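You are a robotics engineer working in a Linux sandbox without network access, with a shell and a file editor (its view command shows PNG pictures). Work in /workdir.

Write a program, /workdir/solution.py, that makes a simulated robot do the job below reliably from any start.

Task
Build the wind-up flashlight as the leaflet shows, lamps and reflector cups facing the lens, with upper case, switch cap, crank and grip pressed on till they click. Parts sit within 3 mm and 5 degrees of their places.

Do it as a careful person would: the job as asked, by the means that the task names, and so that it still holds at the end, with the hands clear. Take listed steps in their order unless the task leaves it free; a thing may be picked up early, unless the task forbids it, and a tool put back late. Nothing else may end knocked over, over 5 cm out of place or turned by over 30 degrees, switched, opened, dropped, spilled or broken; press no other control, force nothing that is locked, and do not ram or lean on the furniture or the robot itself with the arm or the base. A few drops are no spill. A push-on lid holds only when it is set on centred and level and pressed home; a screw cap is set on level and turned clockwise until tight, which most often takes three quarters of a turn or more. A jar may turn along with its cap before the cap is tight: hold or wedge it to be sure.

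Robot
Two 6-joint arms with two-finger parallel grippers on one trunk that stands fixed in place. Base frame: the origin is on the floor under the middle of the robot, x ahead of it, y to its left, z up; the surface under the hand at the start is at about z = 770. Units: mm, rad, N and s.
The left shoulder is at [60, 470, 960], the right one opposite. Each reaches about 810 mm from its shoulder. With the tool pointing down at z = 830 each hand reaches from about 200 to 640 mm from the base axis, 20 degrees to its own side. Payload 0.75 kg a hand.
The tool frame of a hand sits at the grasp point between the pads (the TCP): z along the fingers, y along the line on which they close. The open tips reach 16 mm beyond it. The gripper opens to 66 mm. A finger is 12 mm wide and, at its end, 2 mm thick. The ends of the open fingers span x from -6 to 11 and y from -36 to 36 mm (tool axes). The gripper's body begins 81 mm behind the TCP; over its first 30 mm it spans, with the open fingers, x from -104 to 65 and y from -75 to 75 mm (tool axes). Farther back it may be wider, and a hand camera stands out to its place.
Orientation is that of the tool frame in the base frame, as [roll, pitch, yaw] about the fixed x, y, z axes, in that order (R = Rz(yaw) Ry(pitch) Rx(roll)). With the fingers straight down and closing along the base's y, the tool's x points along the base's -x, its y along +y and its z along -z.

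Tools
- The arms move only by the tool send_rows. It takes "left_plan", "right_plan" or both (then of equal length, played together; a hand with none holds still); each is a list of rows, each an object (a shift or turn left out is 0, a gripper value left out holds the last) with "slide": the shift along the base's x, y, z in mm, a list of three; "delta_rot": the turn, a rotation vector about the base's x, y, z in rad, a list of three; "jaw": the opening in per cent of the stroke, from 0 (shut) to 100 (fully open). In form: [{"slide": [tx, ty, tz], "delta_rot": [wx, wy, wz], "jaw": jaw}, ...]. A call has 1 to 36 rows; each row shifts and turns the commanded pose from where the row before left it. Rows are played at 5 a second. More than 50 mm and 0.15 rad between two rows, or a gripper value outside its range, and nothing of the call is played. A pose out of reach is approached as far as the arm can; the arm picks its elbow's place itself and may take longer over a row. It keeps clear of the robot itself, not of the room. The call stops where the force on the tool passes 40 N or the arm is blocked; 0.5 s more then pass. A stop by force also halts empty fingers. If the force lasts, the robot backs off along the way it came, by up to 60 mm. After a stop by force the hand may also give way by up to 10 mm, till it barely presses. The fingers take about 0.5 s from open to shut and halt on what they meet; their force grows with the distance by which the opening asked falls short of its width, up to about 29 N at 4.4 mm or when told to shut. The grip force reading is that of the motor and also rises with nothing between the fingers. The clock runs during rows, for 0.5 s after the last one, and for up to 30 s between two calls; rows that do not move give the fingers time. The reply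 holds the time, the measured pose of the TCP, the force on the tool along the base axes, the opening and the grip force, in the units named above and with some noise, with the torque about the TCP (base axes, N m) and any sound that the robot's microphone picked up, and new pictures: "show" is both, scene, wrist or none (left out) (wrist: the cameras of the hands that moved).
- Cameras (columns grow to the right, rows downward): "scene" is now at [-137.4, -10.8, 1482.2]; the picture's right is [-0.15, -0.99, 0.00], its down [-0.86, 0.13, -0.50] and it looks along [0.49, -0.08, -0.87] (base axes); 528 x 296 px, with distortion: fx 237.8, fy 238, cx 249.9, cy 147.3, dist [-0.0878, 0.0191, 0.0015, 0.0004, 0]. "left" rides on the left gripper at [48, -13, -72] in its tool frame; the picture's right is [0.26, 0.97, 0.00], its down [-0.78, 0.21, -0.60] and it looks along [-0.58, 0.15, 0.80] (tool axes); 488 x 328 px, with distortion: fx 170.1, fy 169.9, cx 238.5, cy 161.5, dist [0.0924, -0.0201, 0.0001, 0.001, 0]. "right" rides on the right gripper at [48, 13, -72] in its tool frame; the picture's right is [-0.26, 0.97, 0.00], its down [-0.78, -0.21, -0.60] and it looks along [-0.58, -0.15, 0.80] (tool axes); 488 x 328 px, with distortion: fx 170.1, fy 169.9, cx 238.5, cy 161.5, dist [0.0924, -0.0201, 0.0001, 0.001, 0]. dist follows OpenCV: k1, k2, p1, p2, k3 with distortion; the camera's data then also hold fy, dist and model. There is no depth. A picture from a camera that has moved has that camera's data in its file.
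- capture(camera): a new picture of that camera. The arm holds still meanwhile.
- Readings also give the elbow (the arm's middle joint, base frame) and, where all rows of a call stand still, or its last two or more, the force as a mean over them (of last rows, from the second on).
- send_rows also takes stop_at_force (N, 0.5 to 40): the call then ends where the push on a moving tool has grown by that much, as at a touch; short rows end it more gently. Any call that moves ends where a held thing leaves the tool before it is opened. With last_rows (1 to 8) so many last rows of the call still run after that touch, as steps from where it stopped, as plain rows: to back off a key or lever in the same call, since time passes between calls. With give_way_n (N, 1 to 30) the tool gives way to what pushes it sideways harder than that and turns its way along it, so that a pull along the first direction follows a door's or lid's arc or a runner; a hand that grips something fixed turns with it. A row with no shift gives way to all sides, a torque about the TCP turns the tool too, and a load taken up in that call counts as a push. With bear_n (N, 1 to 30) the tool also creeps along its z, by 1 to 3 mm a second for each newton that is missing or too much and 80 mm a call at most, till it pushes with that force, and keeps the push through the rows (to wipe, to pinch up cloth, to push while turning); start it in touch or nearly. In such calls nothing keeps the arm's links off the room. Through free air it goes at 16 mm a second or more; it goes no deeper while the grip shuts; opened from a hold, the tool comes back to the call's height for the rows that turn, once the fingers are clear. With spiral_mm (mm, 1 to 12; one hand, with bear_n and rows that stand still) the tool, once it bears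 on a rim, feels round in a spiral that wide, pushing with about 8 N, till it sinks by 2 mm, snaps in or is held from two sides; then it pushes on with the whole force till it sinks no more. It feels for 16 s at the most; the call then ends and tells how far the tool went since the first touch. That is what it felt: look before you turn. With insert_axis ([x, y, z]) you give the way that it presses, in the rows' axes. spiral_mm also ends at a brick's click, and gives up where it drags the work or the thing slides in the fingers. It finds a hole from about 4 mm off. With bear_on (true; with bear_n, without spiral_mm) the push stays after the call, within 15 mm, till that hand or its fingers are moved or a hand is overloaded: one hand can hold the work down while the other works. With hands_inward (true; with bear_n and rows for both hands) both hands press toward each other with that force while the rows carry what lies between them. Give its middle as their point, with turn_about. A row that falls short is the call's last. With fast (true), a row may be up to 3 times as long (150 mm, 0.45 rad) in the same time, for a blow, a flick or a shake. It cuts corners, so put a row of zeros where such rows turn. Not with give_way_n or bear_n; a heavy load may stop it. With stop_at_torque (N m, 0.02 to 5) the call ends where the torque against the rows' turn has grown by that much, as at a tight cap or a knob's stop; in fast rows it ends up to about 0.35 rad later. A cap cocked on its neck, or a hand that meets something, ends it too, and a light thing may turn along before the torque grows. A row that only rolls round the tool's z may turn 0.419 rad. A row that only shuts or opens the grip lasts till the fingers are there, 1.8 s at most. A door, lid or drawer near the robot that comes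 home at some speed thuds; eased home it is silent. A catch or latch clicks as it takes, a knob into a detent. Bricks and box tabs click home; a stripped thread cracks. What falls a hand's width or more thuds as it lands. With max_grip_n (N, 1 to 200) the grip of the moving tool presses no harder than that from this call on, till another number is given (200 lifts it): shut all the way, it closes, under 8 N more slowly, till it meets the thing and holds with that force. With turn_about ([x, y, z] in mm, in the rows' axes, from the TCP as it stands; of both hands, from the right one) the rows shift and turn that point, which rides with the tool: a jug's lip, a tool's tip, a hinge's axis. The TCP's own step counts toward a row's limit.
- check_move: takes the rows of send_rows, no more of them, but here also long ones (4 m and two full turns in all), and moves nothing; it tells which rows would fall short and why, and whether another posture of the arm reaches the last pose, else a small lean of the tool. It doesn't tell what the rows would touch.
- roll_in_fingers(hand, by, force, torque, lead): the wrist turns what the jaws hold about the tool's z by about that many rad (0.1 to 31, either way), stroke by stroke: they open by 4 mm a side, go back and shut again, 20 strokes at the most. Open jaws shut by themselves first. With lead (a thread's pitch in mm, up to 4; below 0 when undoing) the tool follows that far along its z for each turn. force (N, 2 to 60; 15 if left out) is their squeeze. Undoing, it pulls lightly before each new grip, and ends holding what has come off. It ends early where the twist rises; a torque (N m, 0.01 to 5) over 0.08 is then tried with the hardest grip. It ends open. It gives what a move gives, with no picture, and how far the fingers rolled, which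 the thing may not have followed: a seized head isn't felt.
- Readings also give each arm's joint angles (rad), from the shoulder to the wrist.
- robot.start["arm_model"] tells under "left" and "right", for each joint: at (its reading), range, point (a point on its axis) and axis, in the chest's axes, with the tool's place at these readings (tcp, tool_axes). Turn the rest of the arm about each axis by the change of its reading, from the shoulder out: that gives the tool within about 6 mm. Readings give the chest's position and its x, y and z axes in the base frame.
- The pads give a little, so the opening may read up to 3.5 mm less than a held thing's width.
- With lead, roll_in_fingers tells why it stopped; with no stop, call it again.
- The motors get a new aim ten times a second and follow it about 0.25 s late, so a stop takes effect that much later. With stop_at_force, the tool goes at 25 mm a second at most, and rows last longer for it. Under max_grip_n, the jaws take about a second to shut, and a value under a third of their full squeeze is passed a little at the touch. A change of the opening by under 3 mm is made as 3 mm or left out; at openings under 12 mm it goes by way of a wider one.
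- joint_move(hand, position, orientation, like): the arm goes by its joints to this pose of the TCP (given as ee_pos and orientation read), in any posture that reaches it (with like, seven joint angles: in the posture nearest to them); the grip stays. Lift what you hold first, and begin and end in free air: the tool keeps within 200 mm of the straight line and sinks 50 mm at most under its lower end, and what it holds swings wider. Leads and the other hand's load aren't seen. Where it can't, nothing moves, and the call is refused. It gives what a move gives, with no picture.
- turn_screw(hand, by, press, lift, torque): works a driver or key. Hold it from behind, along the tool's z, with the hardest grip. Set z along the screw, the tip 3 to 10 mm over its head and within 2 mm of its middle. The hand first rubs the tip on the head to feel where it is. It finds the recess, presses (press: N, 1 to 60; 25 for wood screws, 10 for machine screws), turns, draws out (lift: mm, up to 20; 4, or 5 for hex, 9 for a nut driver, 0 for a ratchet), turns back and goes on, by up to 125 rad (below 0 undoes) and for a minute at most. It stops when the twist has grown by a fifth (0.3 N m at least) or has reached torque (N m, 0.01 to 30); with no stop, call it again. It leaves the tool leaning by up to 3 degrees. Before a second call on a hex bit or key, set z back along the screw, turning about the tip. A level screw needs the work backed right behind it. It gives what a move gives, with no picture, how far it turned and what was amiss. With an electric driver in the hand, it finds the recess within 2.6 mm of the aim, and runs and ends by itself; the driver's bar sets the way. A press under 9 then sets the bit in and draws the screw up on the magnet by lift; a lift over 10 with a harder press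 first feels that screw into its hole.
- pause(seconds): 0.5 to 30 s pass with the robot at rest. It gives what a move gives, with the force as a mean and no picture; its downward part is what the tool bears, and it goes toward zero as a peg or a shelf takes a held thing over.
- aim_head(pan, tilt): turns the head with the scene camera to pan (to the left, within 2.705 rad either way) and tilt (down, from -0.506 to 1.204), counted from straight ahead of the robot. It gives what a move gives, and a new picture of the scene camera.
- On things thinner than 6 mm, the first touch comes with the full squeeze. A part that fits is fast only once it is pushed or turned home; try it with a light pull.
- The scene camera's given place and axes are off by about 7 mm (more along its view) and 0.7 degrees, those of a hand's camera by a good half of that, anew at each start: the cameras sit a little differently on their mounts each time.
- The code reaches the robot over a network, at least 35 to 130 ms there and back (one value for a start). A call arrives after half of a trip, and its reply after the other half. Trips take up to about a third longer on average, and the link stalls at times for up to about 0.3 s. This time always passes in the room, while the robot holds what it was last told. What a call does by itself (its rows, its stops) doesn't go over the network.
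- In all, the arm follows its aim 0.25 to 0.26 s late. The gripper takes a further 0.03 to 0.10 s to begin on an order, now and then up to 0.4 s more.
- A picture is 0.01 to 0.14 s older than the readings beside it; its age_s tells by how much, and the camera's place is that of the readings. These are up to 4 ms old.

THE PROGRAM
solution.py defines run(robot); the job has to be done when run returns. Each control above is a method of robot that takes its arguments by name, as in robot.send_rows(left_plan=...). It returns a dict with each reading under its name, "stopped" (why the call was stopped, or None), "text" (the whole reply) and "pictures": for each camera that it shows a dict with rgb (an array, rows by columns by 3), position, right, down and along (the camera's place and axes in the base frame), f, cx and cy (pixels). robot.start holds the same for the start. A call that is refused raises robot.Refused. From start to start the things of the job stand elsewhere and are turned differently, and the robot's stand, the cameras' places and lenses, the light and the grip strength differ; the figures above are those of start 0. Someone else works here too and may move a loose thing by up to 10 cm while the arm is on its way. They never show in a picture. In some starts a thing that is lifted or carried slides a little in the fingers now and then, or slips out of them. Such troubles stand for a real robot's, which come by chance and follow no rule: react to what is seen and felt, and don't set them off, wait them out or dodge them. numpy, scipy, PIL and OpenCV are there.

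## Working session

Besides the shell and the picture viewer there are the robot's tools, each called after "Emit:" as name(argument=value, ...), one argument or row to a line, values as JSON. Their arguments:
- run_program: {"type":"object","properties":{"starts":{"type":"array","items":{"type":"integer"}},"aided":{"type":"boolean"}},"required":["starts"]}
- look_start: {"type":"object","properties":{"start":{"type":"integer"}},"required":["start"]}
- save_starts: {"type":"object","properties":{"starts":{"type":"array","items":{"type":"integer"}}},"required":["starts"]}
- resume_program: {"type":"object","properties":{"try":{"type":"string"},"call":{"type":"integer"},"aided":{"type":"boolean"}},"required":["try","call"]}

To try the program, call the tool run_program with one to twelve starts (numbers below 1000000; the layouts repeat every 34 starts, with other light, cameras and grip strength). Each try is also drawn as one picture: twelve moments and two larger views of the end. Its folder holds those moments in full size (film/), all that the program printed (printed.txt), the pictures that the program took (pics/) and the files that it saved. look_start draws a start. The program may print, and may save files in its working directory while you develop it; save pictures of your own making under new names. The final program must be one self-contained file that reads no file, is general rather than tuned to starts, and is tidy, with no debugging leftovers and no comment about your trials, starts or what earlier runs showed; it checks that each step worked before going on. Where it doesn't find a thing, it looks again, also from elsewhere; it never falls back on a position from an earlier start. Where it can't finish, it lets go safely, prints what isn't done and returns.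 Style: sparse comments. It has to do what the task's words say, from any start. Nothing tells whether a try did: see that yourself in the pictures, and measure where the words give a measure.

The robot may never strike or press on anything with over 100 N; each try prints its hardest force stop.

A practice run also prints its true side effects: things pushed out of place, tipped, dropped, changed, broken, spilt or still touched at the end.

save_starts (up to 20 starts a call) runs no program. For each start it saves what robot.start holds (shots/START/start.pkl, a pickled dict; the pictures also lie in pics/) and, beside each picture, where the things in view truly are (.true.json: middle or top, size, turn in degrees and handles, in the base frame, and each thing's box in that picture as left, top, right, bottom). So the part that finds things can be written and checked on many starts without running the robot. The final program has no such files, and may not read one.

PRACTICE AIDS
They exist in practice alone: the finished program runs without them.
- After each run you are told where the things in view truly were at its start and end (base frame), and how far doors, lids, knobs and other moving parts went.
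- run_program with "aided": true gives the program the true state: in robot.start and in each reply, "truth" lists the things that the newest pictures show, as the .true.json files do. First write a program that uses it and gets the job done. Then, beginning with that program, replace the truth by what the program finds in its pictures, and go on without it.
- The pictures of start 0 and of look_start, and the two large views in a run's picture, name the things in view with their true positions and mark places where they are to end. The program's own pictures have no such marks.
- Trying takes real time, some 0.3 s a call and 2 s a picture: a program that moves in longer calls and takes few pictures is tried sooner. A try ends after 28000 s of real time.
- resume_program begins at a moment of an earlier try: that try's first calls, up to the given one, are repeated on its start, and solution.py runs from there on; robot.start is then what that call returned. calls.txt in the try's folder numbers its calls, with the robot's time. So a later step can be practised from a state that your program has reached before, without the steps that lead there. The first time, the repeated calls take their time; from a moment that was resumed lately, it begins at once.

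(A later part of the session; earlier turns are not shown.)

```bash
cd /workdir; cat src/g_plan.py
```

```text
# ---------------------------------------------------------------- room to move

def ground(X):
    on_mat = (X[..., 0] > MAT_X[0]) & (X[..., 0] < MAT_X[1]) & (X[..., 1] > MAT_Y[0]) & (X[..., 1] < MAT_Y[1])
    return np.where(on_mat, 0.0, -MAT_THICK)


def corners_of(piece):
    if 'corners' in piece:
        return piece['corners']
    a = np.arange(24) * np.pi / 12
    ring = np.c_[np.cos(a), np.sin(a), 0 * a] * piece['radius']
    return np.vstack([ring + EZ * piece['half'], ring - EZ * piece['half']]) @ piece['axes'].T + piece['centre']


class Terrain:
    """The height of whatever stands on the bench, as seen from above, widened by several margins."""
    CORNER, SIZE, MARGINS = np.array([-560, -360]), (1120, 660), np.array([0, 1, 2, 3, 5, 8, 13, 20])

    def __init__(self, bodies):
        y, x = np.mgrid[:self.SIZE[1], :self.SIZE[0]] + self.CORNER[::-1, None, None]
        leaflet = np.where(x < 130, 80 + np.clip(x + 100, 0, 200) / 25, 150)
        height = np.float32(np.maximum((y - leaflet) / 0.7, 0) - MAT_THICK)
        for X in (apply(T, corners_of(piece)) for shape, T in bodies + KEEP_OUT for piece in shape.pieces):
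            low = np.clip(np.floor(X[:, :2].min(0)).astype(int) - self.CORNER, 0, None)
            patch = height[low[1]:low[1] + int(np.ptp(X[:, 1])) + 2, low[0]:low[0] + int(np.ptp(X[:, 0])) + 2]
            cells = np.dstack(np.mgrid[:patch.shape[0], :patch.shape[1]][::-1]) + low + self.CORNER
            hull = cv2.convexHull(X[:, :2].astype(np.float32))[:, 0]
            inward = (np.roll(hull, -1, 0) - hull) @ [[0, 1], [-1, 0]]
            covered = (cells @ inward.T >= (hull * inward).sum(1)).all(-1)
            patch[covered] = np.maximum(patch[covered], X[:, 2].max())
        self.heights = np.stack([cv2.dilate(height, cv2.getStructuringElement(cv2.MORPH_ELLIPSE if r < 10 else cv2.MORPH_RECT, (2 * r + 1,) * 2))
                                 for r in self.MARGINS], -1)

    def at(self, X):
        i = np.clip(np.rint(X[..., :2] - self.CORNER), 0, np.subtract(self.SIZE, 1)).astype(int)
        return self.heights[i[..., 1], i[..., 0]]

    def clearance(self, poses, points):
        """For each pose, the least distance of the points from the terrain; below 0 inside it."""
        result = []
        for T in np.array_split(poses.astype(np.float32), len(poses) // 300 + 1):
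            X = points.astype(np.float32) @ T[:, :3, :3].transpose(0, 2, 1) + T[:, None, :3, 3]
            result.append(np.minimum((X[..., 2:] - self.at(X)).min(1), self.MARGINS + 0.5).max(1))
        return np.concatenate(result)

    def crowding(self, poses, width):
        """A cost for how near the fingers and the gripper come to anything."""
        tips, body = self.clearance(poses, finger_points(width)), self.clearance(poses, BODY)
        cost = (np.maximum(3 - tips, 0) / 1.5) ** 2 + (np.maximum(18 - body, 0) / 8) ** 2
        return np.where((tips > 0.4) & (body > 6), cost, np.inf)

    def lift(self, T, points):
        """How far a pose must rise to pass well over everything, parts that were moved unseen too."""
        X = apply(T, points)
        return max(0.0, (np.maximum(self.at(X)[:, -1], 28) + 16 - X[:, 2]).max())

    def free_spots(self, radius, count=9):
        """Places on the mat with the most room round them, well apart."""
        y, x = np.mgrid[:self.SIZE[1], :self.SIZE[0]] + self.CORNER[::-1, None, None]
        on_mat = cv2.distanceTransform((ground(np.dstack([x, y])) == 0).astype(np.uint8), cv2.DIST_L2, 3)
        room = np.minimum(cv2.distanceTransform((self.heights[..., 0] < 0.1).astype(np.uint8), cv2.DIST_L2, 3), on_mat + 15)
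        spots = []
        while len(spots) < count and room.max() > radius:
            j, i = np.unravel_index(room.argmax(), room.shape)
            spots.append(self.CORNER + (i, j))
            cv2.circle(room, (int(i), int(j)), 55, 0, -1)
        return spots


def deck_room(poses):
    """How far the hand, taken as a few balls, is from the robot's own deck, for tool poses in the base frame."""
    balls = np.array([[0, 45, -87, 52], [0, -45, -87, 52], [-130, 0, -94, 10], [62, 0, -96, 20], [0, 0, -187, 60], [3, 0, -30, 71]])
    out, up = (poses[..., k, :3] @ balls[:, :3].T + poses[..., k, 3:] - edge for k, edge in ((0, 160), (2, 827)))
    return (np.hypot(np.maximum(out, 0), np.maximum(up, 0)) - balls[:, 3]).min(-1)


def strain(arm, poses):
    """A cost for tool poses: lean, stretch, nearness to the deck and to the joints' limits; infinite out of reach."""
    q, far = arm.calibration.rough_joints(poses)
    lean = np.arccos(np.clip(-poses[..., 2, 2], -1, 1))
    spare = np.minimum(q - LOWEST, HIGHEST - q).min(-1)
    cost = (lean / 0.65) ** 2 + (np.maximum(far - 570, 0) / 16) ** 2 + 0.4 * q[..., 3] ** 2 + 0.03 * q[..., 5] ** 2
    cost += (np.maximum(0.6 - q[..., 4], 0) / 0.25) ** 2 + (np.maximum(0.25 - spare, 0) / 0.15) ** 2
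    room = deck_room(inv(arm.calibration.room) @ poses)
    cost += (np.maximum(25 - room, 0) / 7) ** 2 + (np.maximum(0.07 - spare, 0) / 0.015) ** 2
    return np.where((far < 598) & (far > 220) & (room > 6) & (spare > 0.01) & (q[..., 4] > 0.22) & (lean < 1.2), cost, np.inf)


def tool_turns(leans):
    """Tool orientations with every heading, leaning all ways by the given degrees."""
    around = np.arange(24) * np.pi / 12
    tilts = [np.eye(3)] + [rot(lean * DEG * np.array([np.cos(a), np.sin(a), 0])) for lean in leans for a in around[::2]]
    return np.array([frame(tilt @ rot(EZ * a) @ DOWN) for tilt in tilts for a in around])


LOOKOUTS = tool_turns((12, 24, 36, 48))


def cheapest(poses, cost, extra, batch=60):
    """The pose of least cost, where the dear extra cost is reckoned only as far as needed."""
    order = np.argsort(cost)
    best, total = None, np.inf
    for k in range(0, len(order), batch):
        some = order[k:k + batch]
        if cost[some[0]] >= total:
            break
        sums = cost[some] + extra(poses[some])
        if sums.min() < total:
            best, total = poses[some[sums.argmin()]], sums.min()
    return best, total


def lookout(arm, terrain, target, distance, wish, spare=20.0):
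    """A tool pose from which the open hand's camera sees the target from about the wished direction."""
    poses, costs = [], []
    for aside in 16, 4, -8:
        ray = arm.mount[:3, :3] @ rot(EX * aside * DEG) @ EZ
        ray = unit(ray * [1, 0, 1] - arm.mount[1, 3] / distance * EY)
        for far in 1, 1.2:
            T = LOOKOUTS.copy()
            T[:, :3, 3] = target - T[:, :3, :3] @ (arm.mount[:3, 3] + distance * far * ray)
            off = np.arccos(np.clip(-T[:, :3, :3] @ ray @ unit(wish), -1, 1))
            way = np.abs(arm.calibration.rough_joints(T)[0] - arm.q).max(1)
            poses.append(T)
            costs.append(0.5 * strain(arm, T) + (off / 0.3) ** 2 + 0.2 * way + 4 * (far - 1))
    points = np.vstack([finger_points(66)[::9], BODY])
    lower = shift(z=15 - spare)
    return cheapest(np.vstack(poses), np.concatenate(costs), lambda T: np.where(terrain.clearance(lower @ T, points) > 14, 0, np.inf))


# ---------------------------------------------------------------- planning grasps

PICK_PLAY, SEAT_PLAY, REGRASP = 6.0, 2.5, 3.0
FIRM_WIDTH = 10.0  # a narrower pinch cannot press a part home


class Stop:
    """A place for a part, with what it costs each arm to hold it there by each grasp.

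    options: pairs of a pose that will do and its cost; play: how far the fingers open there."""

    def __init__(self, arms, kind, options, play):
        self.kind, self.play, self.checked = kind, play, False
        self.places = np.vstack([T @ kind.turns for T, _ in options])
        extra = np.repeat([cost for _, cost in options], len(kind.turns))
        z, y = (self.places[:, 2, :3] @ kind.grasps[:, :3, k].T for k in (2, 1))
        self.turn, self.grasp = np.nonzero((z < -0.36) & (np.abs(y) < 0.4))
        poses = self.poses()
        corners = np.array([[65, 0, -70], [-104, 0, -108], [5.3, 0, 16], [-4.4, 0, 16]])
        low = poses[:, 2, :3] @ corners.T + poses[:, 2, 3:] - ground(poses[:, None, :3, 3])
        cost = (poses[:, 2, 1] / 0.15) ** 2 + extra[self.turn] + np.where((low > [0, 0, 0.4, 0.4]).all(1), 0, np.inf)
        self.costs = np.array([strain(arm, poses) + cost for arm in arms])
        self.keep(np.isfinite(self.costs).any(0))

    def poses(self):
        return self.places[self.turn] @ self.kind.grasps[self.grasp]

    def keep(self, mask):
        self.turn, self.grasp, self.costs = self.turn[mask], self.grasp[mask], self.costs[:, mask]
        self.least = np.full((len(self.costs), len(self.kind.grasps)), np.inf)
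        for least, cost in zip(self.least, self.costs):
            np.minimum.at(least, self.grasp, cost)

    def check(self, terrain):
        poses, widths = self.poses(), self.kind.widths[self.grasp]
        for width in set(widths):
            self.costs[:, widths == width] += terrain.crowding(poses[widths == width], min(width + self.play, 66))
        self.keep(np.isfinite(self.costs).any(0))
        self.checked = True

    def best(self, arm, grasp):
        """The part's pose, of all that look alike, in which this arm best holds it by this grasp."""
        return self.places[self.turn[np.where(self.grasp == grasp, self.costs[arm], np.inf).argmin()]]


def steady(kind, T):
    """Whether a part will not tip over, and a large one is the right way up."""
    X = apply(T, kind.shape.points)
    footing = min(cv2.minAreaRect(X[:, :2].astype(np.float32))[1])
    return footing > 0.3 * np.ptp(X[:, 2]) and (T[2, 2] > 0.9 or kind.radius < 50)


def resting_places(kind, terrain):
    """Poses in which a part can be put down on the mat, with their costs."""
    places = []
    for spot in terrain.free_spots(np.sort(kind.size)[1] / 2 + 14):
        for up in kind.ups:
            for R in headings(kind, up, np.pi / 6):
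                T = set_down(kind, R, spot)
                X = apply(T, kind.shape.points[::5])
                if ground(X).min() == 0 and terrain.at(X)[:, 5].max() < 0.1 and steady(kind, T):
                    places.append((T, 0.5 * (kind.spins and abs(up[2]) < 0.9)))
    return places


def seats(part):
    """Where to let a part go, with the costs: one that does not click may slide down the last bit by itself."""
    return [(part.seat, 0)] + [(shift(z=0.55 * part.kind.entry) @ part.seat, 1.5)] * (not part.kind.clicks)


def best_place(arm, kind, H, options, terrain, width):
    """The best of the poses on offer for a part that sits at H in the hand, or None."""
    poses = np.vstack([T @ kind.turns for T, _ in options]) @ inv(H)
    cost = strain(arm, poses) + (poses[:, 2, 1] / 0.15) ** 2 + np.repeat([extra for _, extra in options], len(kind.turns))
    cost += 0.3 * np.abs(arm.calibration.rough_joints(poses)[0] - arm.q).max(1)
    tool = cheapest(poses, cost, lambda T: terrain.crowding(T, width))[0]
    return None if tool is None else tool @ H


def route(stops, terrain, grasp_costs):
    """The cheapest chain of moves from the first stop to the second: its cost and its first move."""
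    while True:
        least = np.array([s.least for s in stops]).reshape(len(stops), -1)
        flat = grasp_costs.ravel()
        total, chains = np.where(np.arange(len(stops)) == 0, 0, np.inf), [[] for _ in stops]
        for _ in range(4):
            holding = total[:, None] + least + flat
            source = holding.argmin(0)
            placed = holding.min(0) + least + REGRASP
            before = list(chains)
            for k in np.flatnonzero(placed.min(1) < total - 1e-6):
                g = placed[k].argmin()
                total[k], chains[k] = placed[k, g], before[source[g]] + [(g, k)]
        fresh = [stops[k] for _, k in chains[1] if not stops[k].checked]
        if not fresh:
            break
        for stop in fresh:
            stop.check(terrain)
    if not chains[1]:
        return np.inf, None
    g, k = chains[1][0]
    arm, grasp = divmod(g, stops[0].least.shape[1])
    return total[1] - REGRASP, (arm, grasp, stops[0].best(arm, grasp), stops[k].best(arm, grasp), k == 1)


def plan(arms, part, goals, terrain):
    """The next move of a part to one of goals, or None: arm, grasp, its pose now and after, and whether that is the goal."""
    stops = [Stop(arms, part.kind, [(part.pose, 0)], PICK_PLAY), Stop(arms, part.kind, goals, SEAT_PLAY)]
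    if part.kind.clicks:
        stops[1].keep(part.kind.widths[stops[1].grasp] > FIRM_WIDTH)
    for stop in stops:
        stop.check(terrain)
    costs = part.kind.costs + part.dislike
    cost, move = route(stops, terrain, costs)
    if cost > REGRASP + 1.5:
        stops += [Stop(arms, part.kind, [place], PICK_PLAY) for place in resting_places(part.kind, terrain)]
        move = route(stops, terrain, costs)[1]
    return move


def plan_stroke(arms, part, motions, terrain):
    """An arm, a grasp and the part's pose, of all that look alike, by which it can be led through some motions."""
    stop = Stop(arms, part.kind, [(part.pose, 0)], PICK_PLAY)
    stop.check(terrain)
    costs = stop.costs + [strain(arm, motions[:, None] @ stop.poses()).max(0) for arm in arms]
    costs += (part.kind.costs + part.dislike)[:, stop.grasp]
    if not np.isfinite(costs).any():
        raise Trouble(f'there is no room to take the {part.name}')
    k, i = np.unravel_index(costs.argmin(), costs.shape)
    return k, stop.grasp[i], stop.places[stop.turn[i]]
```

```bash
cd /workdir; cat src/h_search.py src/c_view.py
```

```text
# ---------------------------------------------------------------- finding things

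def bench_in(picture):
    """The bench's pose in the base frame from a picture of the head camera, or None."""
    gains = white_balance(picture)
    if gains is None:
        return None
    view, top = View(picture, gains), TABLE_Z + MAT_THICK
    blue = cv2.morphologyEx((view.like(MAT) > 0.4).astype(np.uint8), cv2.MORPH_OPEN, np.ones((3, 3)))
    count, labels, stats, _ = cv2.connectedComponentsWithStats(blue)
    if count < 2:
        return None
    large = 1 + np.flatnonzero(stats[1:, 4] > 0.15 * stats[1:, 4].max())
    hull = cv2.convexHull(np.argwhere(np.isin(labels, large))[:, ::-1])
    orange = (view.like(ORANGE) > 0.4) * cv2.fillConvexPoly(np.zeros_like(blue), hull, 1)
    count, _, stats, centres = cv2.connectedComponentsWithStats(orange)
    middle, size, yaw = cv2.minAreaRect(view.on_plane(hull[:, 0], top)[:, :2].astype(np.float32))
    if count < 2 or not 400 < max(size) < 700:
        return None
    case = view.on_plane(centres[1 + stats[1:, 4].argmax()], top + 10)[:2]
    yaw = (yaw + 90 * (size[1] > size[0])) * DEG
    if (case - middle) @ [-np.sin(yaw), np.cos(yaw)] < 0:
        yaw += np.pi
    rough = frame(rot(EZ * yaw), (*case, top))
    T = hunt([view], BENCH, rough, spread([12, 12, 6], [0.7, 0.7, 3]), [(TABLE_TOP, rough)], 8).T
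    return frame(rot(EZ * heading(T)), (*T[:2, 3], top))


def mat_edge(xy):
    """The distance from a place to the mat's nearest edge, the way out across that edge, and the point on it."""
    inside = np.array([xy[0] - MAT_X[0], MAT_X[1] - xy[0], xy[1] - MAT_Y[0], MAT_Y[1] - xy[1]])
    out = (-EX, EX, -EY, EY)[inside.argmin()]
    return abs(inside.min()), out, xy + out * inside.min()


def set_down(kind, R, xy):
    """The pose in which a part, turned by R and with its middle over xy, touches the ground."""
    T = frame(R, np.r_[xy[:2], 0] - R @ kind.middle)
    X = apply(T, kind.shape.points)
    return shift(z=(ground(X) - X[:, 2]).max()) @ T


def headings(kind, up, step):
    yaws = [0] if kind.spins and abs(up[2]) > 0.99 else np.arange(0, 2 * np.pi - 0.01, step)
    return [rot(EZ * yaw) @ align(up, EZ) for yaw in yaws]


def lies_flat(kind, T):
    return np.ptp(ground(apply(T, kind.shape.points))) == 0


def rest_info(kind, T):
    """What is known of a resting part beforehand: one that straddles the mat's edge may lean."""
    flat = lies_flat(kind, T)
    return about(spread([6, 6, 0.8 if flat else 3], [1, 1, 12] if flat else [9, 9, 12]), T[:3, :3] @ kind.middle)


def nearest_views(views, point, count):
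    """The views that show a point best, from directions that differ."""
    def seen(v):
        uv = v.see(point + np.array([[0, 0, 0], [12, 0, 0], [-12, 0, 0], [0, 12, 0], [0, -12, 0]]))
        return v.shows(uv).all() and not (cast(v.bodies, v.rays(uv))[0] < norm(point - v.pose[:3, 3]) - 15).any()
    left, chosen = [v for v in views if seen(v)], []
    while left and len(chosen) < count:
        def cost(v):
            way = v.pose[:3, 3] - point
            return norm(way) * (1 + sum(np.exp(-angle(way, c.pose[:3, 3] - point) / 0.25) for c in chosen))
        chosen.append(min(left, key=cost))
        left.remove(chosen[-1])
    return chosen


def merit(fit):
    return (fit.support - 0.08) * fit.count ** 0.6


def intrudes(kind, T, others):
    X = apply(T, kind.shape.points[::len(kind.shape.points) // 40])
    near = [(shape, S) for shape, S in others if shape is BENCH or norm(S[:3, 3] - T[:3, 3]) < 90 + 2 * kind.radius]
    return any(shape.distance(apply(inv(S), X)).min() < -1.4 for shape, S in near if shape is not TABLE_TOP)


def locate(kind, views, centre, others, radius=0.0, keep=8):
    """The best fit of a part that rests somewhere round centre, tried in all its ways of resting."""
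    distance, out, edge = mat_edge(centre)
    tilts = [0] + ([12, 24, 36] if kind.spins else [14]) * int(distance < kind.radius + radius)
    guesses = []
    for up in kind.ups:
        for R in headings(kind, up, 2 * np.pi / max(24, int(kind.radius * 1.2))):
            for tilt in tilts if kind.spins and up[2] > 0.99 else tilts[:2]:
                tilted = rot(np.cross(EZ, out) * tilt * DEG) @ R
                places = [centre] if len(tilts) == 1 else [edge + out * kind.radius * k for k in ((0.4,) if tilt else (-1, 1))]
                for T in (set_down(kind, tilted, place) for place in places):
                    guesses.append((0, shift(*(centre - apply(T, kind.middle))[:2]) @ T))
    wide = radius + 5 + 0.35 * kind.radius
    for view, reach, count in zip(views, (wide, 4, 3), (6 * keep, 2 * keep, keep)):
        slid = []
        for total, T in guesses:
            outline, middle = Outline(view, kind.shape, T), apply(T, kind.middle)
            if len(outline.uv) < 9:
                slid.append((total, T))
                continue
            pixels = reach * view.f / norm(middle - view.pose[:3, 3])
            for score, d in slide(outline, pixels, max(1.2, pixels / 14), 2 if reach == wide else 1):
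                S = set_down(kind, T[:3, :3], view.on_plane(view.see(middle) + d, middle[2])) if reach == wide else T
                slid.append((total + score * outline.border.sum() ** 0.3, S))
        slid.sort(key=lambda g: -g[0])
        guesses = list(islice((g for g in slid if reach != wide or not intrudes(kind, g[1], others)), count)) or slid[:count]
    fits = [Fit(views, kind.shape, T, rest_info(kind, T), others, (4, 3, 2, 1.5)) for _, T in guesses[:keep]]
    return polish(kind, views, max(fits, key=merit), others)


def about_middle(kind, T, x):
    return nudge(T @ shift(*kind.middle), x) @ shift(*-kind.middle)


def polish(kind, views, best, others, tries=10):
    """Shakes a fit out of a nearby false minimum."""
    random = np.random.default_rng(0)
    for _ in range(tries):
        tilt = 0 if lies_flat(kind, best.T) else 0.1
        T = about_middle(kind, best.T, random.normal(size=6) * [1.5, 1.5, 0, tilt, tilt, 3 / kind.radius])
        T = set_down(kind, T[:3, :3], apply(T, kind.middle))
        best = max(best, Fit(views, kind.shape, T, rest_info(kind, T), others, (3, 2, 1.5, 1.5)), key=merit)
    return best


def conviction(fit):
    """A fit's support, weighed by how well the holes and lamps show where it puts them."""
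    if not fit.outlines:
        return 1e-6
    marked = np.concatenate([np.isin([o.inner, o.outer], (HOLE, YELLOW)).any(0) for o in fit.outlines])
    return fit.support * (fit.hits[marked].mean() / 0.12 if marked.sum() > 20 else 1) + 1e-6


def right_way_round(kind, views, T, others):
    """The better of the fits of a resting part as it seems to lie and turned round, and how many times better it is."""
    fits = [polish(kind, views, Fit(views, kind.shape, S, rest_info(kind, S), others, (3, 2, 1.5)), others, 4)
            for S in (T, T @ kind.half_turn(kind.wrong))]
    worse, better = sorted(fits, key=conviction)
    return better, conviction(better) / conviction(worse)


class Overview:
    """A level just over the ground as many views show it, and how odd each place of it looks that no known body hides."""
    STEP = 2.0
    x, y = np.meshgrid(np.arange(-366, 366, STEP), np.arange(-196, 96, STEP))
    CELLS = np.dstack([x, y, ground(np.dstack([x, y]))])

    def __init__(self, views, bodies, height=0.0):
        on_mat = self.CELLS[..., 2] == 0
        tones, weights = map(np.array, zip(*[self.laid_flat(view, bodies, height) for view in views]))
        seen = np.minimum(weights.sum(0) / 0.1, 1)
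        weights /= weights.sum(0) + 1e-6
        order = np.argsort(tones, 0)
        below = np.cumsum(np.take_along_axis(np.broadcast_to(weights[..., None], tones.shape), order, 0), 0) < 0.5
        self.tones = np.take_along_axis(np.take_along_axis(tones, order, 0), below[:-1].sum(0)[None], 0)[0]
        colour = self.tones[..., 1:].copy()
        mat, table = np.array(LOOKS[MAT][:2]), np.array(LOOKS[TABLE][:2])
        mixed = colour - table - np.clip((colour - table) @ (mat - table) / norm(mat - table) ** 2, 0, 1.1)[..., None] * (mat - table)
        band = 9 + 2 * int(height / 4)
        border = cv2.morphologyEx(on_mat.astype(np.uint8), cv2.MORPH_GRADIENT, np.ones((band, band))) > 0
        for area, plain in (on_mat, mat), (~on_mat, table):
            colour[area] -= plain + self.blur(np.clip(colour - plain, -0.06, 0.06), 25, (area & ~border) * seen)[area]
        colour[border] = mixed[border]
        tint = (self.blur(colour, 2, seen) ** 2).sum(-1) / np.where(on_mat | border, 0.12, 0.07) ** 2
        light = tones[..., 0]
        detail = sum(w * np.minimum(np.abs(v - self.blur(v, 4, w > 0)) / 0.25, 1) for v, w in zip(light, weights))
        detail = self.blur(detail, 3, ~border * (self.y > TABLE_EDGE + 7) * seen)
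        self.odd = np.clip(tint / (1 + tint) + 2 * np.maximum(detail - 0.15, 0), 0, 1) * seen * (self.y > TABLE_EDGE + 1)

    def blur(self, image, mm, weight):
        weight = np.float32(weight).reshape(weight.shape + (1,) * (image.ndim - 2))
        total, count = (cv2.GaussianBlur(np.float32(a), (0, 0), mm / self.STEP) for a in (image * weight, weight))
        return total / (count.reshape(weight.shape) + 1e-5)

    def laid_flat(self, view, bodies, height):
        free, to_cam = view.inside.astype(np.uint8), inv(view.pose)
        for shape, T in view.bodies + [(shape, to_cam @ T) for shape, T in bodies + [(BENCH, I4)]]:
            for piece in shape.pieces:
                P = apply(T, corners_of(piece))
                if piece['stuff'] != MAT and P[:, 2].min() > 1:
                    cv2.fillConvexPoly(free, cv2.convexHull(np.clip(view.pixel(P), -5000, 5000).astype(np.int32)), 0)
        X = self.CELLS + height * EZ
        P = apply(to_cam, X)
        uv, far = view.pixel(P).astype(np.float32), np.linalg.norm(P, axis=-1)
        weight = (200 / np.maximum(far, 150)) ** 4 * (view.pose[2, 3] - X[..., 2]) / far * (P[..., 2] > 20)
        weight *= np.where(ground(view.on_plane(uv, 0)) == self.CELLS[..., 2], 1, 0.02 + (height > 0))
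        weight *= cv2.remap(cv2.erode(free, np.ones((7, 7))), uv, None, cv2.INTER_NEAREST)
        return cv2.remap(view.tones, uv, None, cv2.INTER_LINEAR), weight.astype(np.float32)

    def blobs(self):
        """Masks of the odd places, with how odd they are at least."""
        blobs, taken = [], np.zeros(self.odd.shape, bool)
        for level in 0.8, 0.55:
            solid = (self.odd > level).astype(np.uint8)
            solid -= cv2.morphologyEx(solid, cv2.MORPH_OPEN, np.ones((1, 65))) * (self.CELLS[..., 2] < 0)
            thick = cv2.morphologyEx(solid, cv2.MORPH_OPEN, cv2.getStructuringElement(cv2.MORPH_ELLIPSE, (5, 5)))
            solid = cv2.morphologyEx(thick, cv2.MORPH_CLOSE, np.ones((7, 7)))
            count, labels = cv2.connectedComponents(solid)
            blobs += [(labels == k, level) for k in range(1, count) if taken[labels == k].mean() < 0.6]
            taken |= solid > 0
        return blobs

    def spots(self, kind):
        """Odd places, each with a cost for how little its size and colour suit a kind."""
        colour, (small, middle, large) = likeness(self.tones, kind.colour), np.sort(kind.size)
        for mask, level in self.blobs():
            whole, own = self.CELLS[mask], self.CELLS[mask & (colour > 0.3)]
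            for cells in [whole] + [own] * (8 < len(own) < 0.6 * len(whole)):
                centre, size, _ = cv2.minAreaRect(np.float32(cells[:, :2]))
                area = len(cells) * self.STEP ** 2
                cost = (np.log((max(size) + self.STEP) / (large + 5)) / 0.35) ** 2
                cost += (np.log(area / np.clip(area, 0.8 * small * large, 1.5 * middle * large + 200)) / 0.5) ** 2
                cost += 10 * (0.8 - level) + 3 * (centre[1] < MAT_Y[0]) + 5 * (centre[1] > 82) + 1.5 * (cells is own)
                yield cost - 2 * np.log(0.03 + colour[mask].sum() / len(cells)), np.r_[centre, whole[:, 2].max() + small / 2]


def candidates(kind, views, bodies):
    """The places where the views may show a part of this kind, the likeliest first."""
    heights = [0] + [30] * (kind.colour in (MIRROR, GLASS))
    spots = []
    for cost, spot in sorted((s for h in heights for s in Overview(views, bodies, h).spots(kind)), key=lambda s: s[0]):
        if cost < 16 and all(norm(spot - other) > 10 for other in spots):
            spots.append(spot)
    return spots


def find(kind, views, bodies):
    """The best fit of a kind among its likeliest places, or None."""
    best, worth = None, 0.9 * kind.plain
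    for rank, spot in enumerate(candidates(kind, views, bodies)[:4]):
        nearest = nearest_views(views, spot, 3)
        if nearest and worth < 1.4 * kind.plain:
            fit = locate(kind, nearest, spot, [(BENCH, I4), (TABLE_TOP, I4)] + bodies, 12)
            if fit.support * 0.9 ** rank > worth and not intrudes(kind, fit.T, bodies):
                best, worth = fit, fit.support * 0.9 ** rank
    return best
# ---------------------------------------------------------------- pictures and model fitting

# For each stuff: its two log colour ratios, their spread, and its range of log brightness against the mat's.
LOOKS = {TABLE: (0.07, -0.14, 0.06, -2.2, -0.1), MAT: (-0.22, 0.14, 0.055, -1.4, 0.3), WOOD: (0.2, -0.43, 0.08, -1.5, 0.5),
         ORANGE: (0.58, -0.85, 0.13, -1.5, 0.5), STEEL: (-0.03, 0.0, 0.16, -2.0, 0.7), BRASS: (0.18, -0.65, 0.15, -1.7, 0.5),
         GREEN: (-0.56, -0.48, 0.12, -1.8, 0.3), WHITE: (0.02, -0.08, 0.08, -0.7, 0.8), YELLOW: (0.1, -0.95, 0.15, -1.2, 0.6),
         RED: (0.92, -0.15, 0.12, -1.5, 0.4), CYAN: (-0.7, 0.2, 0.1, -1.3, 0.6), BLACK: (0.0, -0.03, 0.06, -2.6, 0.0),
         GREY: (0.01, -0.04, 0.06, -1.0, 0.7), GLASS: (-0.1, 0.02, 0.12, -0.9, 0.5), HOLE: (0.0, 0.0, 0.3, -3.0, 0.3),
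         FINGER: (0.03, -0.09, 0.07, -2.6, -0.5), MIRROR: (-0.08, 0.0, 0.3, -2.5, 0.8)}
MAT_TONE = np.array([5.15, *LOOKS[MAT][:2]])


def tone(rgb):
    """Log brightness and two log colour ratios; shadows change only the first."""
    rgb = np.asarray(rgb, np.float32) + 12
    v = np.log(rgb)
    return np.stack([np.log((rgb[..., 0] + rgb[..., 1] + rgb[..., 2]) / 3), v[..., 0] - v[..., 1], v[..., 2] - v[..., 1]], -1)


def likeness(tones, stuff):
    """From 0 to 1: how well tones suit a stuff, in any shade and somewhat paler or deeper."""
    u, v, width, dark, bright = LOOKS[stuff]
    light = tones[..., 0] - float(MAT_TONE[0])
    depth = np.clip((tones[..., 1] * u + tones[..., 2] * v) / (u * u + v * v + 1e-6), 0.6, 1.35)
    off = ((tones[..., 1] - depth * u) ** 2 + (tones[..., 2] - depth * v) ** 2) / width ** 2
    return np.exp(-0.5 * (off + ((light - np.clip(light, dark, bright)) / 0.2) ** 2))


def white_balance(picture):
    """Gains that bring the blue mat, which must be in the picture, to its usual colour."""
    tones = tone(cv2.blur(np.asarray(picture['rgb']), (3, 3)))
    blue = tones[(tones[..., 2] - tones[..., 1] > 0.16) & (tones[..., 1] < -0.08) & (tones[..., 2] > -0.08)]
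    if len(blue) < 500:
        return None
    lit = blue[blue[:, 0] >= np.median(blue[:, 0])]
    off = MAT_TONE - np.median(lit, 0)
    return np.exp(1.08 * (np.array([off[1], 0, off[2]]) + off[0] - (off[1] + off[2]) / 3))


class View:
    """A picture without lens distortion. pose: the camera in the room; bodies: what rides with it."""
    ZOOM = 2
    maps = {}

    def __init__(self, picture, gains=1.0):
        rgb = np.asarray(picture['rgb'], np.uint8)
        self.h, self.w = rgb.shape[:2]
        self.f = float(picture['f'])
        self.c = np.array([picture['cx'], picture['cy']]) - 0.5
        key = (self.f, *self.c, self.h, self.w)
        if key not in self.maps:
            K = np.array([[self.f, 0, self.c[0]], [0, picture.get('fy', self.f), self.c[1]], [0, 0, 1]])
            ideal = np.array([[self.f, 0, self.c[0]], [0, self.f, self.c[1]], [0, 0, 1 / self.ZOOM]]) * self.ZOOM
            mx, my = cv2.initUndistortRectifyMap(K, np.array(picture.get('dist', np.zeros(5)), float), None, ideal,
                                                 (self.w * self.ZOOM, self.h * self.ZOOM), cv2.CV_32FC1)
            inside = (mx > 1) & (mx < self.w - 2) & (my > 1) & (my < self.h - 2)
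            self.maps[key] = mx, my, inside[::self.ZOOM, ::self.ZOOM]
        mx, my, self.inside = self.maps[key]
        self.fine = cv2.remap(rgb, mx, my, cv2.INTER_CUBIC, borderMode=cv2.BORDER_REPLICATE)
        self.gains = np.float32(gains)
        self.tones = tone(self.fine[::self.ZOOM, ::self.ZOOM] * self.gains)
        self.likenesses, self.slopes = {}, None
        axes = Rotation.from_matrix(np.array([picture[k] for k in ('right', 'down', 'along')]).T).as_matrix()
        self.pose = frame(axes, picture['position'])
        self.bodies = []

    def pixel(self, P):
        return P[..., :2] / np.maximum(P[..., 2:], 1e-3) * self.f + self.c

    def see(self, X):
        return self.pixel(apply(inv(self.pose), X))

    def rays(self, uv):
        uv = np.asarray(uv, float)
        return np.concatenate([(uv - self.c) / self.f, np.ones(uv.shape[:-1] + (1,))], -1)

    def on_plane(self, uv, z):
        d = self.rays(uv) @ self.pose[:3, :3].T
        return self.pose[:3, 3] + d * (z - self.pose[2, 3]) / np.minimum(d[..., 2:], -1e-3)

    def shows(self, uv):
        i = np.clip(np.rint(uv), 0, [self.w - 1, self.h - 1]).astype(int)
        return self.inside[i[..., 1], i[..., 0]] & (np.abs(i - uv).max(-1) < 1)

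    def sample(self, uv):
        m = (np.asarray(uv) * self.ZOOM).astype(np.float32)
        return cv2.remap(self.fine, m, None, cv2.INTER_LINEAR, borderMode=cv2.BORDER_REPLICATE) * self.gains

    def like(self, stuff):
        if stuff not in self.likenesses:
            tones = cv2.GaussianBlur(self.tones, (3, 3), 0.6)
            glare = np.clip((self.fine[::self.ZOOM, ::self.ZOOM, :2].min(-1) - 215.0) / 30, 0, 0.9) * (stuff in (YELLOW, WHITE))
            self.likenesses[stuff] = np.maximum(likeness(tones, stuff), glare).astype(np.float16)
        return self.likenesses[stuff]

    def suits(self, stuff, uv):
        """The likeness at pixels uv, each row of them to its own stuff."""
        x, y = (np.clip(np.rint(uv[..., k]), 0, n - 1).astype(int) for k, n in enumerate((self.w, self.h)))
        result = np.ones(x.shape, np.float32)
        for s in set(stuff) - {VOID}:
            result[stuff == s] = self.like(s)[y[stuff == s], x[stuff == s]]
        return result


class Outline:
    """The edge points of a shape at pose T that a view shows, with the stuff on their two sides."""

    def __init__(self, view, shape, T, others=()):
        to_cam = inv(view.pose)
        C = to_cam @ T
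        X, tangent = shape.edges(inv(C)[:3, 3])
        P = apply(C, X)
        index = np.flatnonzero((P[:, 2] > 20) & view.shows(view.pixel(P)))
        P, tangent = P[index], tangent[index] @ C[:3, :3].T
        uv = view.pixel(P)
        run = tangent[:, :2] - P[:, :2] / P[:, 2:] * tangent[:, 2:]
        normal = unit(run) @ [[0, 1], [-1, 0]]
        bodies = [(shape, C)] + [(s, to_cam @ S) for s, S in others] + view.bodies
        sides = np.array([-0.12, 0.12])[:, None, None] * normal + uv
        depth, facing, stuff, owner = (a.reshape((2, len(uv)) + a.shape[1:])
                                       for a in cast(bodies, view.rays(sides.reshape(-1, 2))))
        on = (np.abs(depth - P[:, 2]) < 0.018 * P[:, 2]) & (owner == 0)
        step = np.abs(depth[0] - depth[1]) > 0.02 * P[:, 2]
        real = (stuff[0] != stuff[1]) | step | ((facing[0] * facing[1]).sum(-1) < 0.7)
        keep = on.any(0) & real & (depth.min(0) > 0.982 * P[:, 2]) & (np.linalg.norm(run, axis=1) > 0.25)
        flip = ~on[0]
        normal[flip] *= -1
        stuff = np.where(flip, stuff[::-1], stuff)
        self.view = view
        self.index, self.uv, self.normal = index[keep], uv[keep], normal[keep]
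        self.X = X[self.index]
        self.inner, self.outer = stuff[:, keep]
        self.border = self.inner != self.outer
        self.length = (np.linalg.norm(run, axis=1) * view.f / P[:, 2])[keep]
        if view.bodies and len(self.uv):
            near = self.uv + np.array([-2.0, 2.0])[:, None, None] * self.normal
            depth, _, stuff, _ = cast(view.bodies, view.rays(near.reshape(-1, 2)))
            hidden = (stuff == FINGER).reshape(2, -1) & (depth.reshape(2, -1) < P[keep, 2] + 3)
            self.only(~hidden.any(0) | (self.inner == FINGER))

    def only(self, keep):
        for k in ('index', 'uv', 'normal', 'X', 'inner', 'outer', 'border', 'length'):
            setattr(self, k, getattr(self, k)[keep])
        return self

    def agreement(self, uv):
        """How well the colours beside places uv (a row for each point) suit the point's two sides."""
        out = 1.5 * self.normal[:, None]
        inner, outer = self.view.suits(self.inner, uv - out), self.view.suits(self.outer, uv + out)
        return (0.2 + 0.8 * inner) * (0.35 + 0.65 * outer)

    def search(self, uv, reach):
        """Where the picture's edges lie along the normals from uv: offsets, and strengths from 0 to 1."""
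        t = np.arange(-reach - 2, reach + 2.01, 0.5)
        line = uv[:, None] + t[:, None] * self.normal[:, None]
        aside = (self.normal @ [[0, 1], [-1, 0]])[:, None] * 0.9
        rgb = sum(self.view.sample(line + s * aside) for s in (-1, 0, 1)) / 3
        change = tone(rgb)
        change = change[:, 3:] - change[:, :-3]
        colour = np.where(self.border, 2.5, 1.0)[:, None]
        power = np.sqrt(change[..., 0] ** 2 + colour ** 2 * (change[..., 1:] ** 2).sum(-1))
        sharp = np.linalg.norm(rgb[:, 3:] - rgb[:, :-3], axis=-1)
        t = (t[3:] + t[:-3])[1:-1] / 2
        mid = sharp[:, 1:-1]
        peak = (mid >= sharp[:, :-2]) & (mid > sharp[:, 2:])
        power = np.maximum(power[:, 1:-1], np.maximum(power[:, 2:], power[:, :-2]))
        strength = np.where(peak, power ** 2 / (power ** 2 + 0.15 ** 2), 0)
        strength = strength * self.agreement(uv[:, None] + t[:, None] * self.normal[:, None])
        merit = strength * np.sqrt(power) * np.exp(-0.5 * (t / (0.6 * reach + 0.3)) ** 2)
        k = merit.argmax(1)
        i = np.arange(len(k))
        a, b, c = sharp[i, k], sharp[i, k + 1], sharp[i, k + 2]
        return t[k] + 0.25 * np.clip((c - a) / (2 * b - a - c + 1e-6), -1, 1), strength[i, k]


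def spread(shift_mm, turn_deg, axes=None):
    """The information matrix of a pose that is known to these sigmas, along the given axes."""
    sigma = np.r_[np.ones(3) * shift_mm, np.ones(3) * turn_deg * DEG]
    A = np.kron(np.eye(2), np.eye(3) if axes is None else axes)
    return A @ np.diag(sigma ** -2.0) @ A.T


def about(info, point):
    """Information on a pose about a point, told about an origin from which the point lies so."""
    lever = np.eye(6)
    lever[:3, 3:] = np.cross(np.eye(3), point).T
    return lever.T @ info @ lever


def edge_rows(outline, T):
    """Pixel places of an outline's points for the pose T, and their change along the normals with a nudge."""
    view = outline.view
    W = apply(T, outline.X)
    P = apply(inv(view.pose), W)
    n = outline.normal
    g = np.c_[n, -(n * P[:, :2]).sum(1) / P[:, 2]] * view.f / P[:, 2:] @ view.pose[:3, :3].T
    return view.pixel(P), np.c_[g, np.cross(W - T[:3, 3], g)]


class Fit:
    """Refines the pose of a shape so that its edges lie on those in the views, where bright things bloom a little."""

    def __init__(self, views, shape, T, info, others=(), reaches=(5, 3, 2, 1.5), prior=None, trust=0.3, bloom=0.4):
        prior = T if prior is None else prior
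        self.info, self.score, self.support, self.count = info, 0.0, 0.0, 0
        drawn, outlines = None, []
        for reach in reaches:
            if drawn is None or norm(gap(T, drawn) * [1, 1, 1, 25, 25, 25]) > 1.0:
                drawn = T
                outlines = [o for o in (Outline(v, shape, T, others) for v in views) if len(o.uv) > 3]
            if not outlines:
                break
            rows, offsets, strengths = [], [], []
            for o in outlines:
                uv, J = edge_rows(o, T)
                offset, strength = o.search(uv, reach)
                rows.append(J)
                offsets.append(offset)
                strengths.append(strength)
            J, offset, strength = np.vstack(rows), np.concatenate(offsets), np.concatenate(strengths)
            worth = np.concatenate([np.where(o.border, 1.0, 0.4) * np.minimum(o.length, 1.5) for o in outlines])
            J = np.c_[J, np.concatenate([o.border for o in outlines])]
            known = block_diag(info, bloom ** -2.0)
            x, away = np.zeros(7), np.r_[gap(T, prior), 0]
            for width in np.array([1.0, 0.6, 0.4, 0.3, 0.25]) * reach:
                w = trust * worth * strength / (1 + ((offset - J @ x) / width) ** 2) ** 2 / (0.35 + 0.25 * reach) ** 2
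                H = known + J.T @ (w[:, None] * J)
                x = np.linalg.solve(H, J.T @ (w * offset) - known @ away)
            self.info, self.bloom = H[:6, :6] - np.outer(H[6, :6], H[6, :6]) / H[6, 6], x[6]
            T = nudge(T, x[:6])
            self.miss = offset - J @ x
            self.hits = strength * np.exp(-0.5 * (self.miss / 0.6) ** 2)
            self.count, self.score = float(worth.sum()), float(worth @ self.hits / worth.sum())
        if self.count and outlines:
            sides = np.concatenate([8 * k + 4 * (o.outer == HOLE) + 4 * (o.inner == HOLE) * (o.outer != HOLE) + (o.normal > 0) @ [1, 2] for k, o in enumerate(outlines)])
            weight = np.bincount(sides, worth)
            rates = (np.bincount(sides, worth * self.hits) + 0.5 * self.score + 1e-6) / (weight + 0.5)
            self.support = float(np.exp(np.average(np.log(rates), weights=np.sqrt(weight))))
        self.T, self.outlines = T, outlines
        self.sigma = np.sqrt(np.diag(np.linalg.inv(self.info)))


def slide(outline, radius, step=1.5, count=1):
    """The best shifts of an outline across its picture, as (score, shift in pixels)."""
    view = outline.view
    if view.slopes is None:
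        t = cv2.GaussianBlur(view.tones, (0, 0), 0.8) * np.float32([1, 2.5, 2.5])
        gx, gy = (cv2.Sobel(t, -1, 1 - k, k, scale=0.25) for k in (0, 1))
        xx, xy, yy = ((a * b).sum(-1) for a, b in ((gx, gx), (gx, gy), (gy, gy)))
        turns = [(np.float32(np.cos(a)), np.float32(np.sin(a))) for a in np.arange(8) * np.pi / 8]
        power = np.sqrt(np.abs([xx * c * c + 2 * xy * c * s + yy * s * s for c, s in turns]))
        power = np.maximum(power - 0.5 * np.roll(power, 4, 0), 0)
        view.slopes = (power / (power + 0.15) * view.inside).astype(np.float16)
    outline = copy(outline).only(np.linspace(0, len(outline.uv) - 1, min(len(outline.uv), 150)).astype(int))
    bins = np.rint(np.arctan2(outline.normal[:, 1], outline.normal[:, 0]) * 8 / np.pi).astype(int) % 8
    t = np.arange(-radius, radius + 0.01, step)
    uv = (outline.uv[:, None] + np.stack(np.meshgrid(t, t), -1).reshape(-1, 2)).astype(np.float32)
    x, y = (np.clip(np.rint(uv[..., k]), 0, n - 1).astype(int) for k, n in enumerate((view.w, view.h)))
    worth = np.where(outline.border, 1.0, 0.3)
    score = (worth / worth.sum()) @ (view.slopes[bins[:, None], y, x] * outline.agreement(uv))
    score = score.reshape(len(t), len(t)).astype(np.float32)
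    peaks = np.argwhere(score >= cv2.dilate(score, np.ones((3, 3))))
    best = sorted(peaks, key=lambda p: -score[p[0], p[1]])[:count]
    return [(float(score[i, j]), np.array([t[j], t[i]])) for i, j in best]


def hunt(views, shape, T, info, others=(), tries=1, prior=None):
    """A fit from a rough pose: it starts from several likely poses, each slid to where it suits a view best."""
    doubt = np.linalg.inv(info)
    draws = np.random.default_rng(0).multivariate_normal(np.zeros(6), doubt, tries)
    draws[0] = 0
    starts = []
    for k, x in enumerate(draws):
        S = nudge(T, x)
        outline = Outline(views[k % len(views)], shape, S, others)
        if len(outline.uv) < 8:
            continue
        middle = apply(S, outline.X.mean(0))
        to_cam = inv(outline.view.pose)
        P = apply(to_cam, middle)
        H = np.c_[np.eye(2), -P[:2] / P[2]] * outline.view.f / P[2] @ to_cam[:3, :3]
        H = H @ np.c_[np.eye(3), np.cross(np.eye(3), middle - S[:3, 3]).T]
        blur = H @ doubt @ H.T
        radius = np.clip(3 * np.sqrt(np.linalg.eigvalsh(blur)[-1]), 3, 60)
        centre = -H @ x
        outline.uv = outline.uv + centre
        score, d = slide(outline, radius, max(1.5, radius / 16))[0]
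        starts.append((score, nudge(S, doubt @ H.T @ np.linalg.solve(blur, d + centre))))
    starts = [S for _, S in sorted(starts, key=lambda s: -s[0])[:(tries + 3) // 4]] or [T]
    fits = [Fit(views, shape, S, info, others, (6, 4, 3, 2, 1.5), T if prior is None else prior) for S in starts]
    return max(fits, key=lambda f: f.score)
```

```bash
cd /workdir; cat src/a_geom.py src/e_kinematics.py; cat off.py ed.py; ls runs/035_start34
```

```text
from contextlib import suppress
from copy import copy, deepcopy
from itertools import islice

import cv2
import numpy as np
from scipy.linalg import block_diag
from scipy.spatial.transform import Rotation

DEG = np.pi / 180
EX, EY, EZ = np.eye(3)


# ---------------------------------------------------------------- geometry

def norm(v):
    return float(np.linalg.norm(v))


def unit(v):
    v = np.asarray(v, float)
    return v / (np.linalg.norm(v, axis=-1, keepdims=True) + 1e-12)


def rot(w):
    return cv2.Rodrigues(np.asarray(w, float))[0]


def rotvec(R):
    return Rotation.from_matrix(R).as_rotvec()


def frame(R=None, p=(0, 0, 0)):
    T = np.eye(4)
    if R is not None:
        T[:3, :3] = R
    T[:3, 3] = p
    return T


def shift(x=0.0, y=0.0, z=0.0):
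    return frame(None, (x, y, z))


def turn(w):
    return frame(rot(w))


def inv(T):
    return frame(T[:3, :3].T, -T[:3, :3].T @ T[:3, 3])


def apply(T, X):
    return np.asarray(X, float) @ T[:3, :3].T + T[:3, 3]


def nudge(T, x):
    """T shifted by x[:3] and turned by x[3:] about its own origin, in outer axes."""
    return frame(rot(x[3:]) @ T[:3, :3], T[:3, 3] + x[:3])


def gap(A, B):
    """The nudge that takes B to A."""
    return np.r_[A[:3, 3] - B[:3, 3], rotvec(A[:3, :3] @ B[:3, :3].T)]


def align(a, b):
    """The shortest rotation that takes direction a to b."""
    a, b = unit(a), unit(b)
    axis = np.cross(a, b)
    if norm(axis) < 1e-9:
        axis = np.cross(a, EX if abs(a[0]) < 0.9 else EY)
    return rot(unit(axis) * np.arccos(np.clip(a @ b, -1, 1)))


def angle(a, b):
    return float(np.arccos(np.clip(unit(a) @ unit(b), -1, 1)))


def heading(T):
    return np.arctan2(T[1, 0], T[0, 0])


def wrap(a):
    return (a + np.pi) % (2 * np.pi) - np.pi




# ---------------------------------------------------------------- kinematics

JOINTS = [0, 1, 3, 4, 5, 6]
LOWEST = np.array([-3.05, -1.81, 0.035, -3.05, -1.83, -3.05])
HIGHEST = np.array([3.05, 1.22, 3.10, 3.05, 2.19, 3.05])
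ELBOW, FOREARM, HAND = np.array([59.6, 0, 300]), 300.0, 199.8
UPPER, KINK = norm(ELBOW), np.arctan2(ELBOW[0], ELBOW[2])
DOWN, MAT_LEVER = np.diag([-1.0, 1, -1]), 250.0


def shoulder(side):
    return np.array([60.0, -470 * side, 960])


def chain(side, q):
    """The frames of the six joints and of the tool, and the Jacobian. side: 1 right, -1 left."""
    axes = [EZ * side, EY, EY, EZ * side, EY, EZ * side]
    T, frames = shift(*shoulder(side)), []
    for axis, a, link in zip(axes, q, (0, ELBOW, 0, EZ * FOREARM, 0, EZ * HAND)):
        frames.append(T @ turn(axis * a))
        T = frames[-1] @ frame(None, link)
    frames = np.array(frames + [T])
    axes = np.einsum('nij,nj->ni', frames[:6, :3, :3], axes)
    return frames, np.c_[np.cross(axes, T[:3, 3] - frames[:6, :3, 3]), axes].T


def forward(side, q):
    return chain(side, q)[0][6]


def backward(side, T):
    """Joint angles for one or many tool poses, and the distances from the shoulder to the wrist."""
    R = T[..., :3, :3]
    w = T[..., :3, 3] - HAND * R[..., 2] - shoulder(side)
    waist, out, far = np.arctan2(w[..., 1], w[..., 0]), np.hypot(w[..., 0], w[..., 1]), np.linalg.norm(w, axis=-1)
    span, line = np.minimum(far, 600), np.arctan2(out, w[..., 2])
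    a, b = (line + s * np.arccos(np.clip((near ** 2 + span ** 2 - other ** 2) / (2 * near * span), -1, 1))
            for s, near, other in ((-1, UPPER, FOREARM), (1, FOREARM, UPPER)))
    c, s, cb, sb = np.cos(waist), np.sin(waist), np.cos(b), np.sin(b)
    M = np.moveaxis(np.array([[c * cb, s * cb, -sb], [-s, c, 0 * c], [c * sb, s * sb, cb]]), (0, 1), (-2, -1)) @ R
    q = [side * waist, a - KINK, b - a + KINK, side * np.arctan2(M[..., 1, 2], M[..., 0, 2]),
         np.arccos(np.clip(M[..., 2, 2], -1, 1)), side * np.arctan2(M[..., 2, 1], -M[..., 2, 0])]
    return np.stack(q, -1), far


def read_joints(name, reply):
    """The coarse joint readings, refined by the finer reading of the tool's place."""
    side = 1 if name == 'right' else -1
    q = np.array(reply[name + '_joint angles'])[JOINTS]
    frames, J = chain(side, q)
    T = frame(Rotation.from_euler('xyz', reply[name + '_orientation']).as_matrix(), reply[name + '_ee_pos'])
    w = np.repeat([0.07, 0.0012], 3) ** -2.0
    return q + np.linalg.solve(J.T @ (w[:, None] * J) + np.eye(6) / 0.0005 ** 2, J.T @ (w * gap(T, frames[6])))


class Calibration:
    """What the readings of one arm miss, learnt from its pictures of the bench by a Kalman filter."""
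    OFFSET, LOCAL, FLANGE, BASE = slice(0, 6), slice(6, 12), slice(12, 18), slice(18, 21)
    SIGMA = np.r_[0.02, 0.015, 0.015, [0.035] * 3, [0.001] * 3, [0.002] * 3, [0.5] * 3, [0.004] * 3, 12, 12, 1]

    def __init__(self, side):
        self.side, self.error, self.doubt = side, np.zeros(21), np.diag(self.SIGMA ** 2)
        self.error[self.FLANGE][:3] = 3.4, 0, -1.0
        self.last, self.room = None, I4

    def flange(self):
        return nudge(np.eye(4), self.error[self.FLANGE])

    def tool(self, q, about=None):
        """The true pose of the tool over the bench at readings q; with about, also how that point moves with the errors."""
        e = self.error
        frames, J = chain(self.side, q + e[self.OFFSET] + e[self.LOCAL])
        T = self.room @ shift(*e[self.BASE]) @ frames[6] @ self.flange()
        if about is None:
            return T
        H = np.c_[J, J, np.kron(np.eye(2), frames[6, :3, :3]), np.eye(6, 3)]
        H[:3] += np.cross(H[3:].T, apply(inv(self.room), about) - frames[6, :3, 3] - e[self.BASE]).T
        return T, np.kron(np.eye(2), self.room[:3, :3]) @ H

    def rough_joints(self, T):
        q, far = backward(self.side, shift(*-self.error[self.BASE]) @ inv(self.room) @ T @ inv(self.flange()))
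        return q - self.error[self.OFFSET], far

    def joints(self, T):
        q = self.rough_joints(T)[0]
        for _ in range(3):
            q = q + wrap(self.rough_joints(T)[0] - self.rough_joints(self.tool(q))[0])
        return q

    def loosen(self, mm):
        """Allows for the mat, which lies loose, having been pushed and turned by about so much."""
        lever = inv(self.room)[:3, 3] - shoulder(self.side) - self.error[self.BASE]
        ways = np.zeros((21, 3))
        ways[self.BASE] = np.c_[EX, EY, np.cross(lever, EZ) / MAT_LEVER]
        ways[0, 2] = self.side / MAT_LEVER
        self.doubt = self.doubt + mm ** 2 * ways @ ways.T

    def expect(self, q, about):
        """The tool's pose at q and its covariance about a point. Local errors fade as the joints move."""
        if self.last is not None:
            keep = np.ones(21)
            keep[self.LOCAL] = np.exp(-np.abs(q - self.last) / 0.3 - norm(q - self.last) / 0.8 - 0.02)
            self.error *= keep
            self.doubt = self.doubt * np.outer(keep, keep) + np.diag((1 - keep ** 2) * self.SIGMA ** 2)
        self.last = q
        T, H = self.tool(q, about)
        return T, H @ self.doubt @ H.T + np.diag([0.15] * 3 + [0.001] * 3) ** 2

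    def learn(self, q, about, T, doubt):
        """Takes in the tool's pose T at q with its covariance, as found by a fit that began with expect()."""
        for turn_no in range(2):
            guess, H = self.tool(q, about)
            if not turn_no:
                before = H @ self.doubt @ H.T + np.diag([0.15] * 3 + [0.001] * 3) ** 2
                gain = self.doubt @ H.T @ np.linalg.inv(before)
            lever = shift(*apply(inv(T), about))
            self.error = self.error + gain @ gap(T @ lever, guess @ lever)
        self.doubt = self.doubt - gain @ (before - doubt) @ gain.T
from rig import *
class R0:
    start=pickle.load(open('/workdir/shots/0/start.pkl','rb')); Refused=KeyError; n=0; truth={}
G.robot=R0; G.f=open('/dev/null','w')
def at(run,state,n=None):
    run=run.replace('_','_start'); b=Builder(R0); load(b,pickle.load(open('/workdir/runs/%s/%s.pkl'%(run,state),'rb')))
    b.V={e['n']:e for e in views_of(run)}
    if n:
        for p,(T,bu) in zip(b.kit.values(),b.V[min(k for k in b.V if k>=n)]['parts']): p.pose,p.built=T,bu
    return b
def sub(fn, old, new, n=1):
    fn='/workdir/'+fn; s=open(fn).read(); assert s.count(old)>=1, (fn, old[:60]); assert n!=1 or s.count(old)==1,(fn,old[:60],s.count(old)); open(fn,'w').write(s.replace(old,new))
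def between(fn, a, b, new):
    fn='/workdir/'+fn; s=open(fn).read(); i=s.index(a); j=s.index(b,i+1) if b else len(s); open(fn,'w').write(s[:i]+new+s[j:])
calls.txt
film
film.png
log.txt
ov0.png
ov1.png
ov2.png
ov3.png
pics
printed.txt
s0.pkl
s1.pkl
s10.pkl
s11.pkl
s12.pkl
s13.pkl
s2.pkl
s3.pkl
s4.pkl
s5.pkl
s6.pkl
s7.pkl
s8.pkl
s9.pkl
solution.py
views.pkl
```

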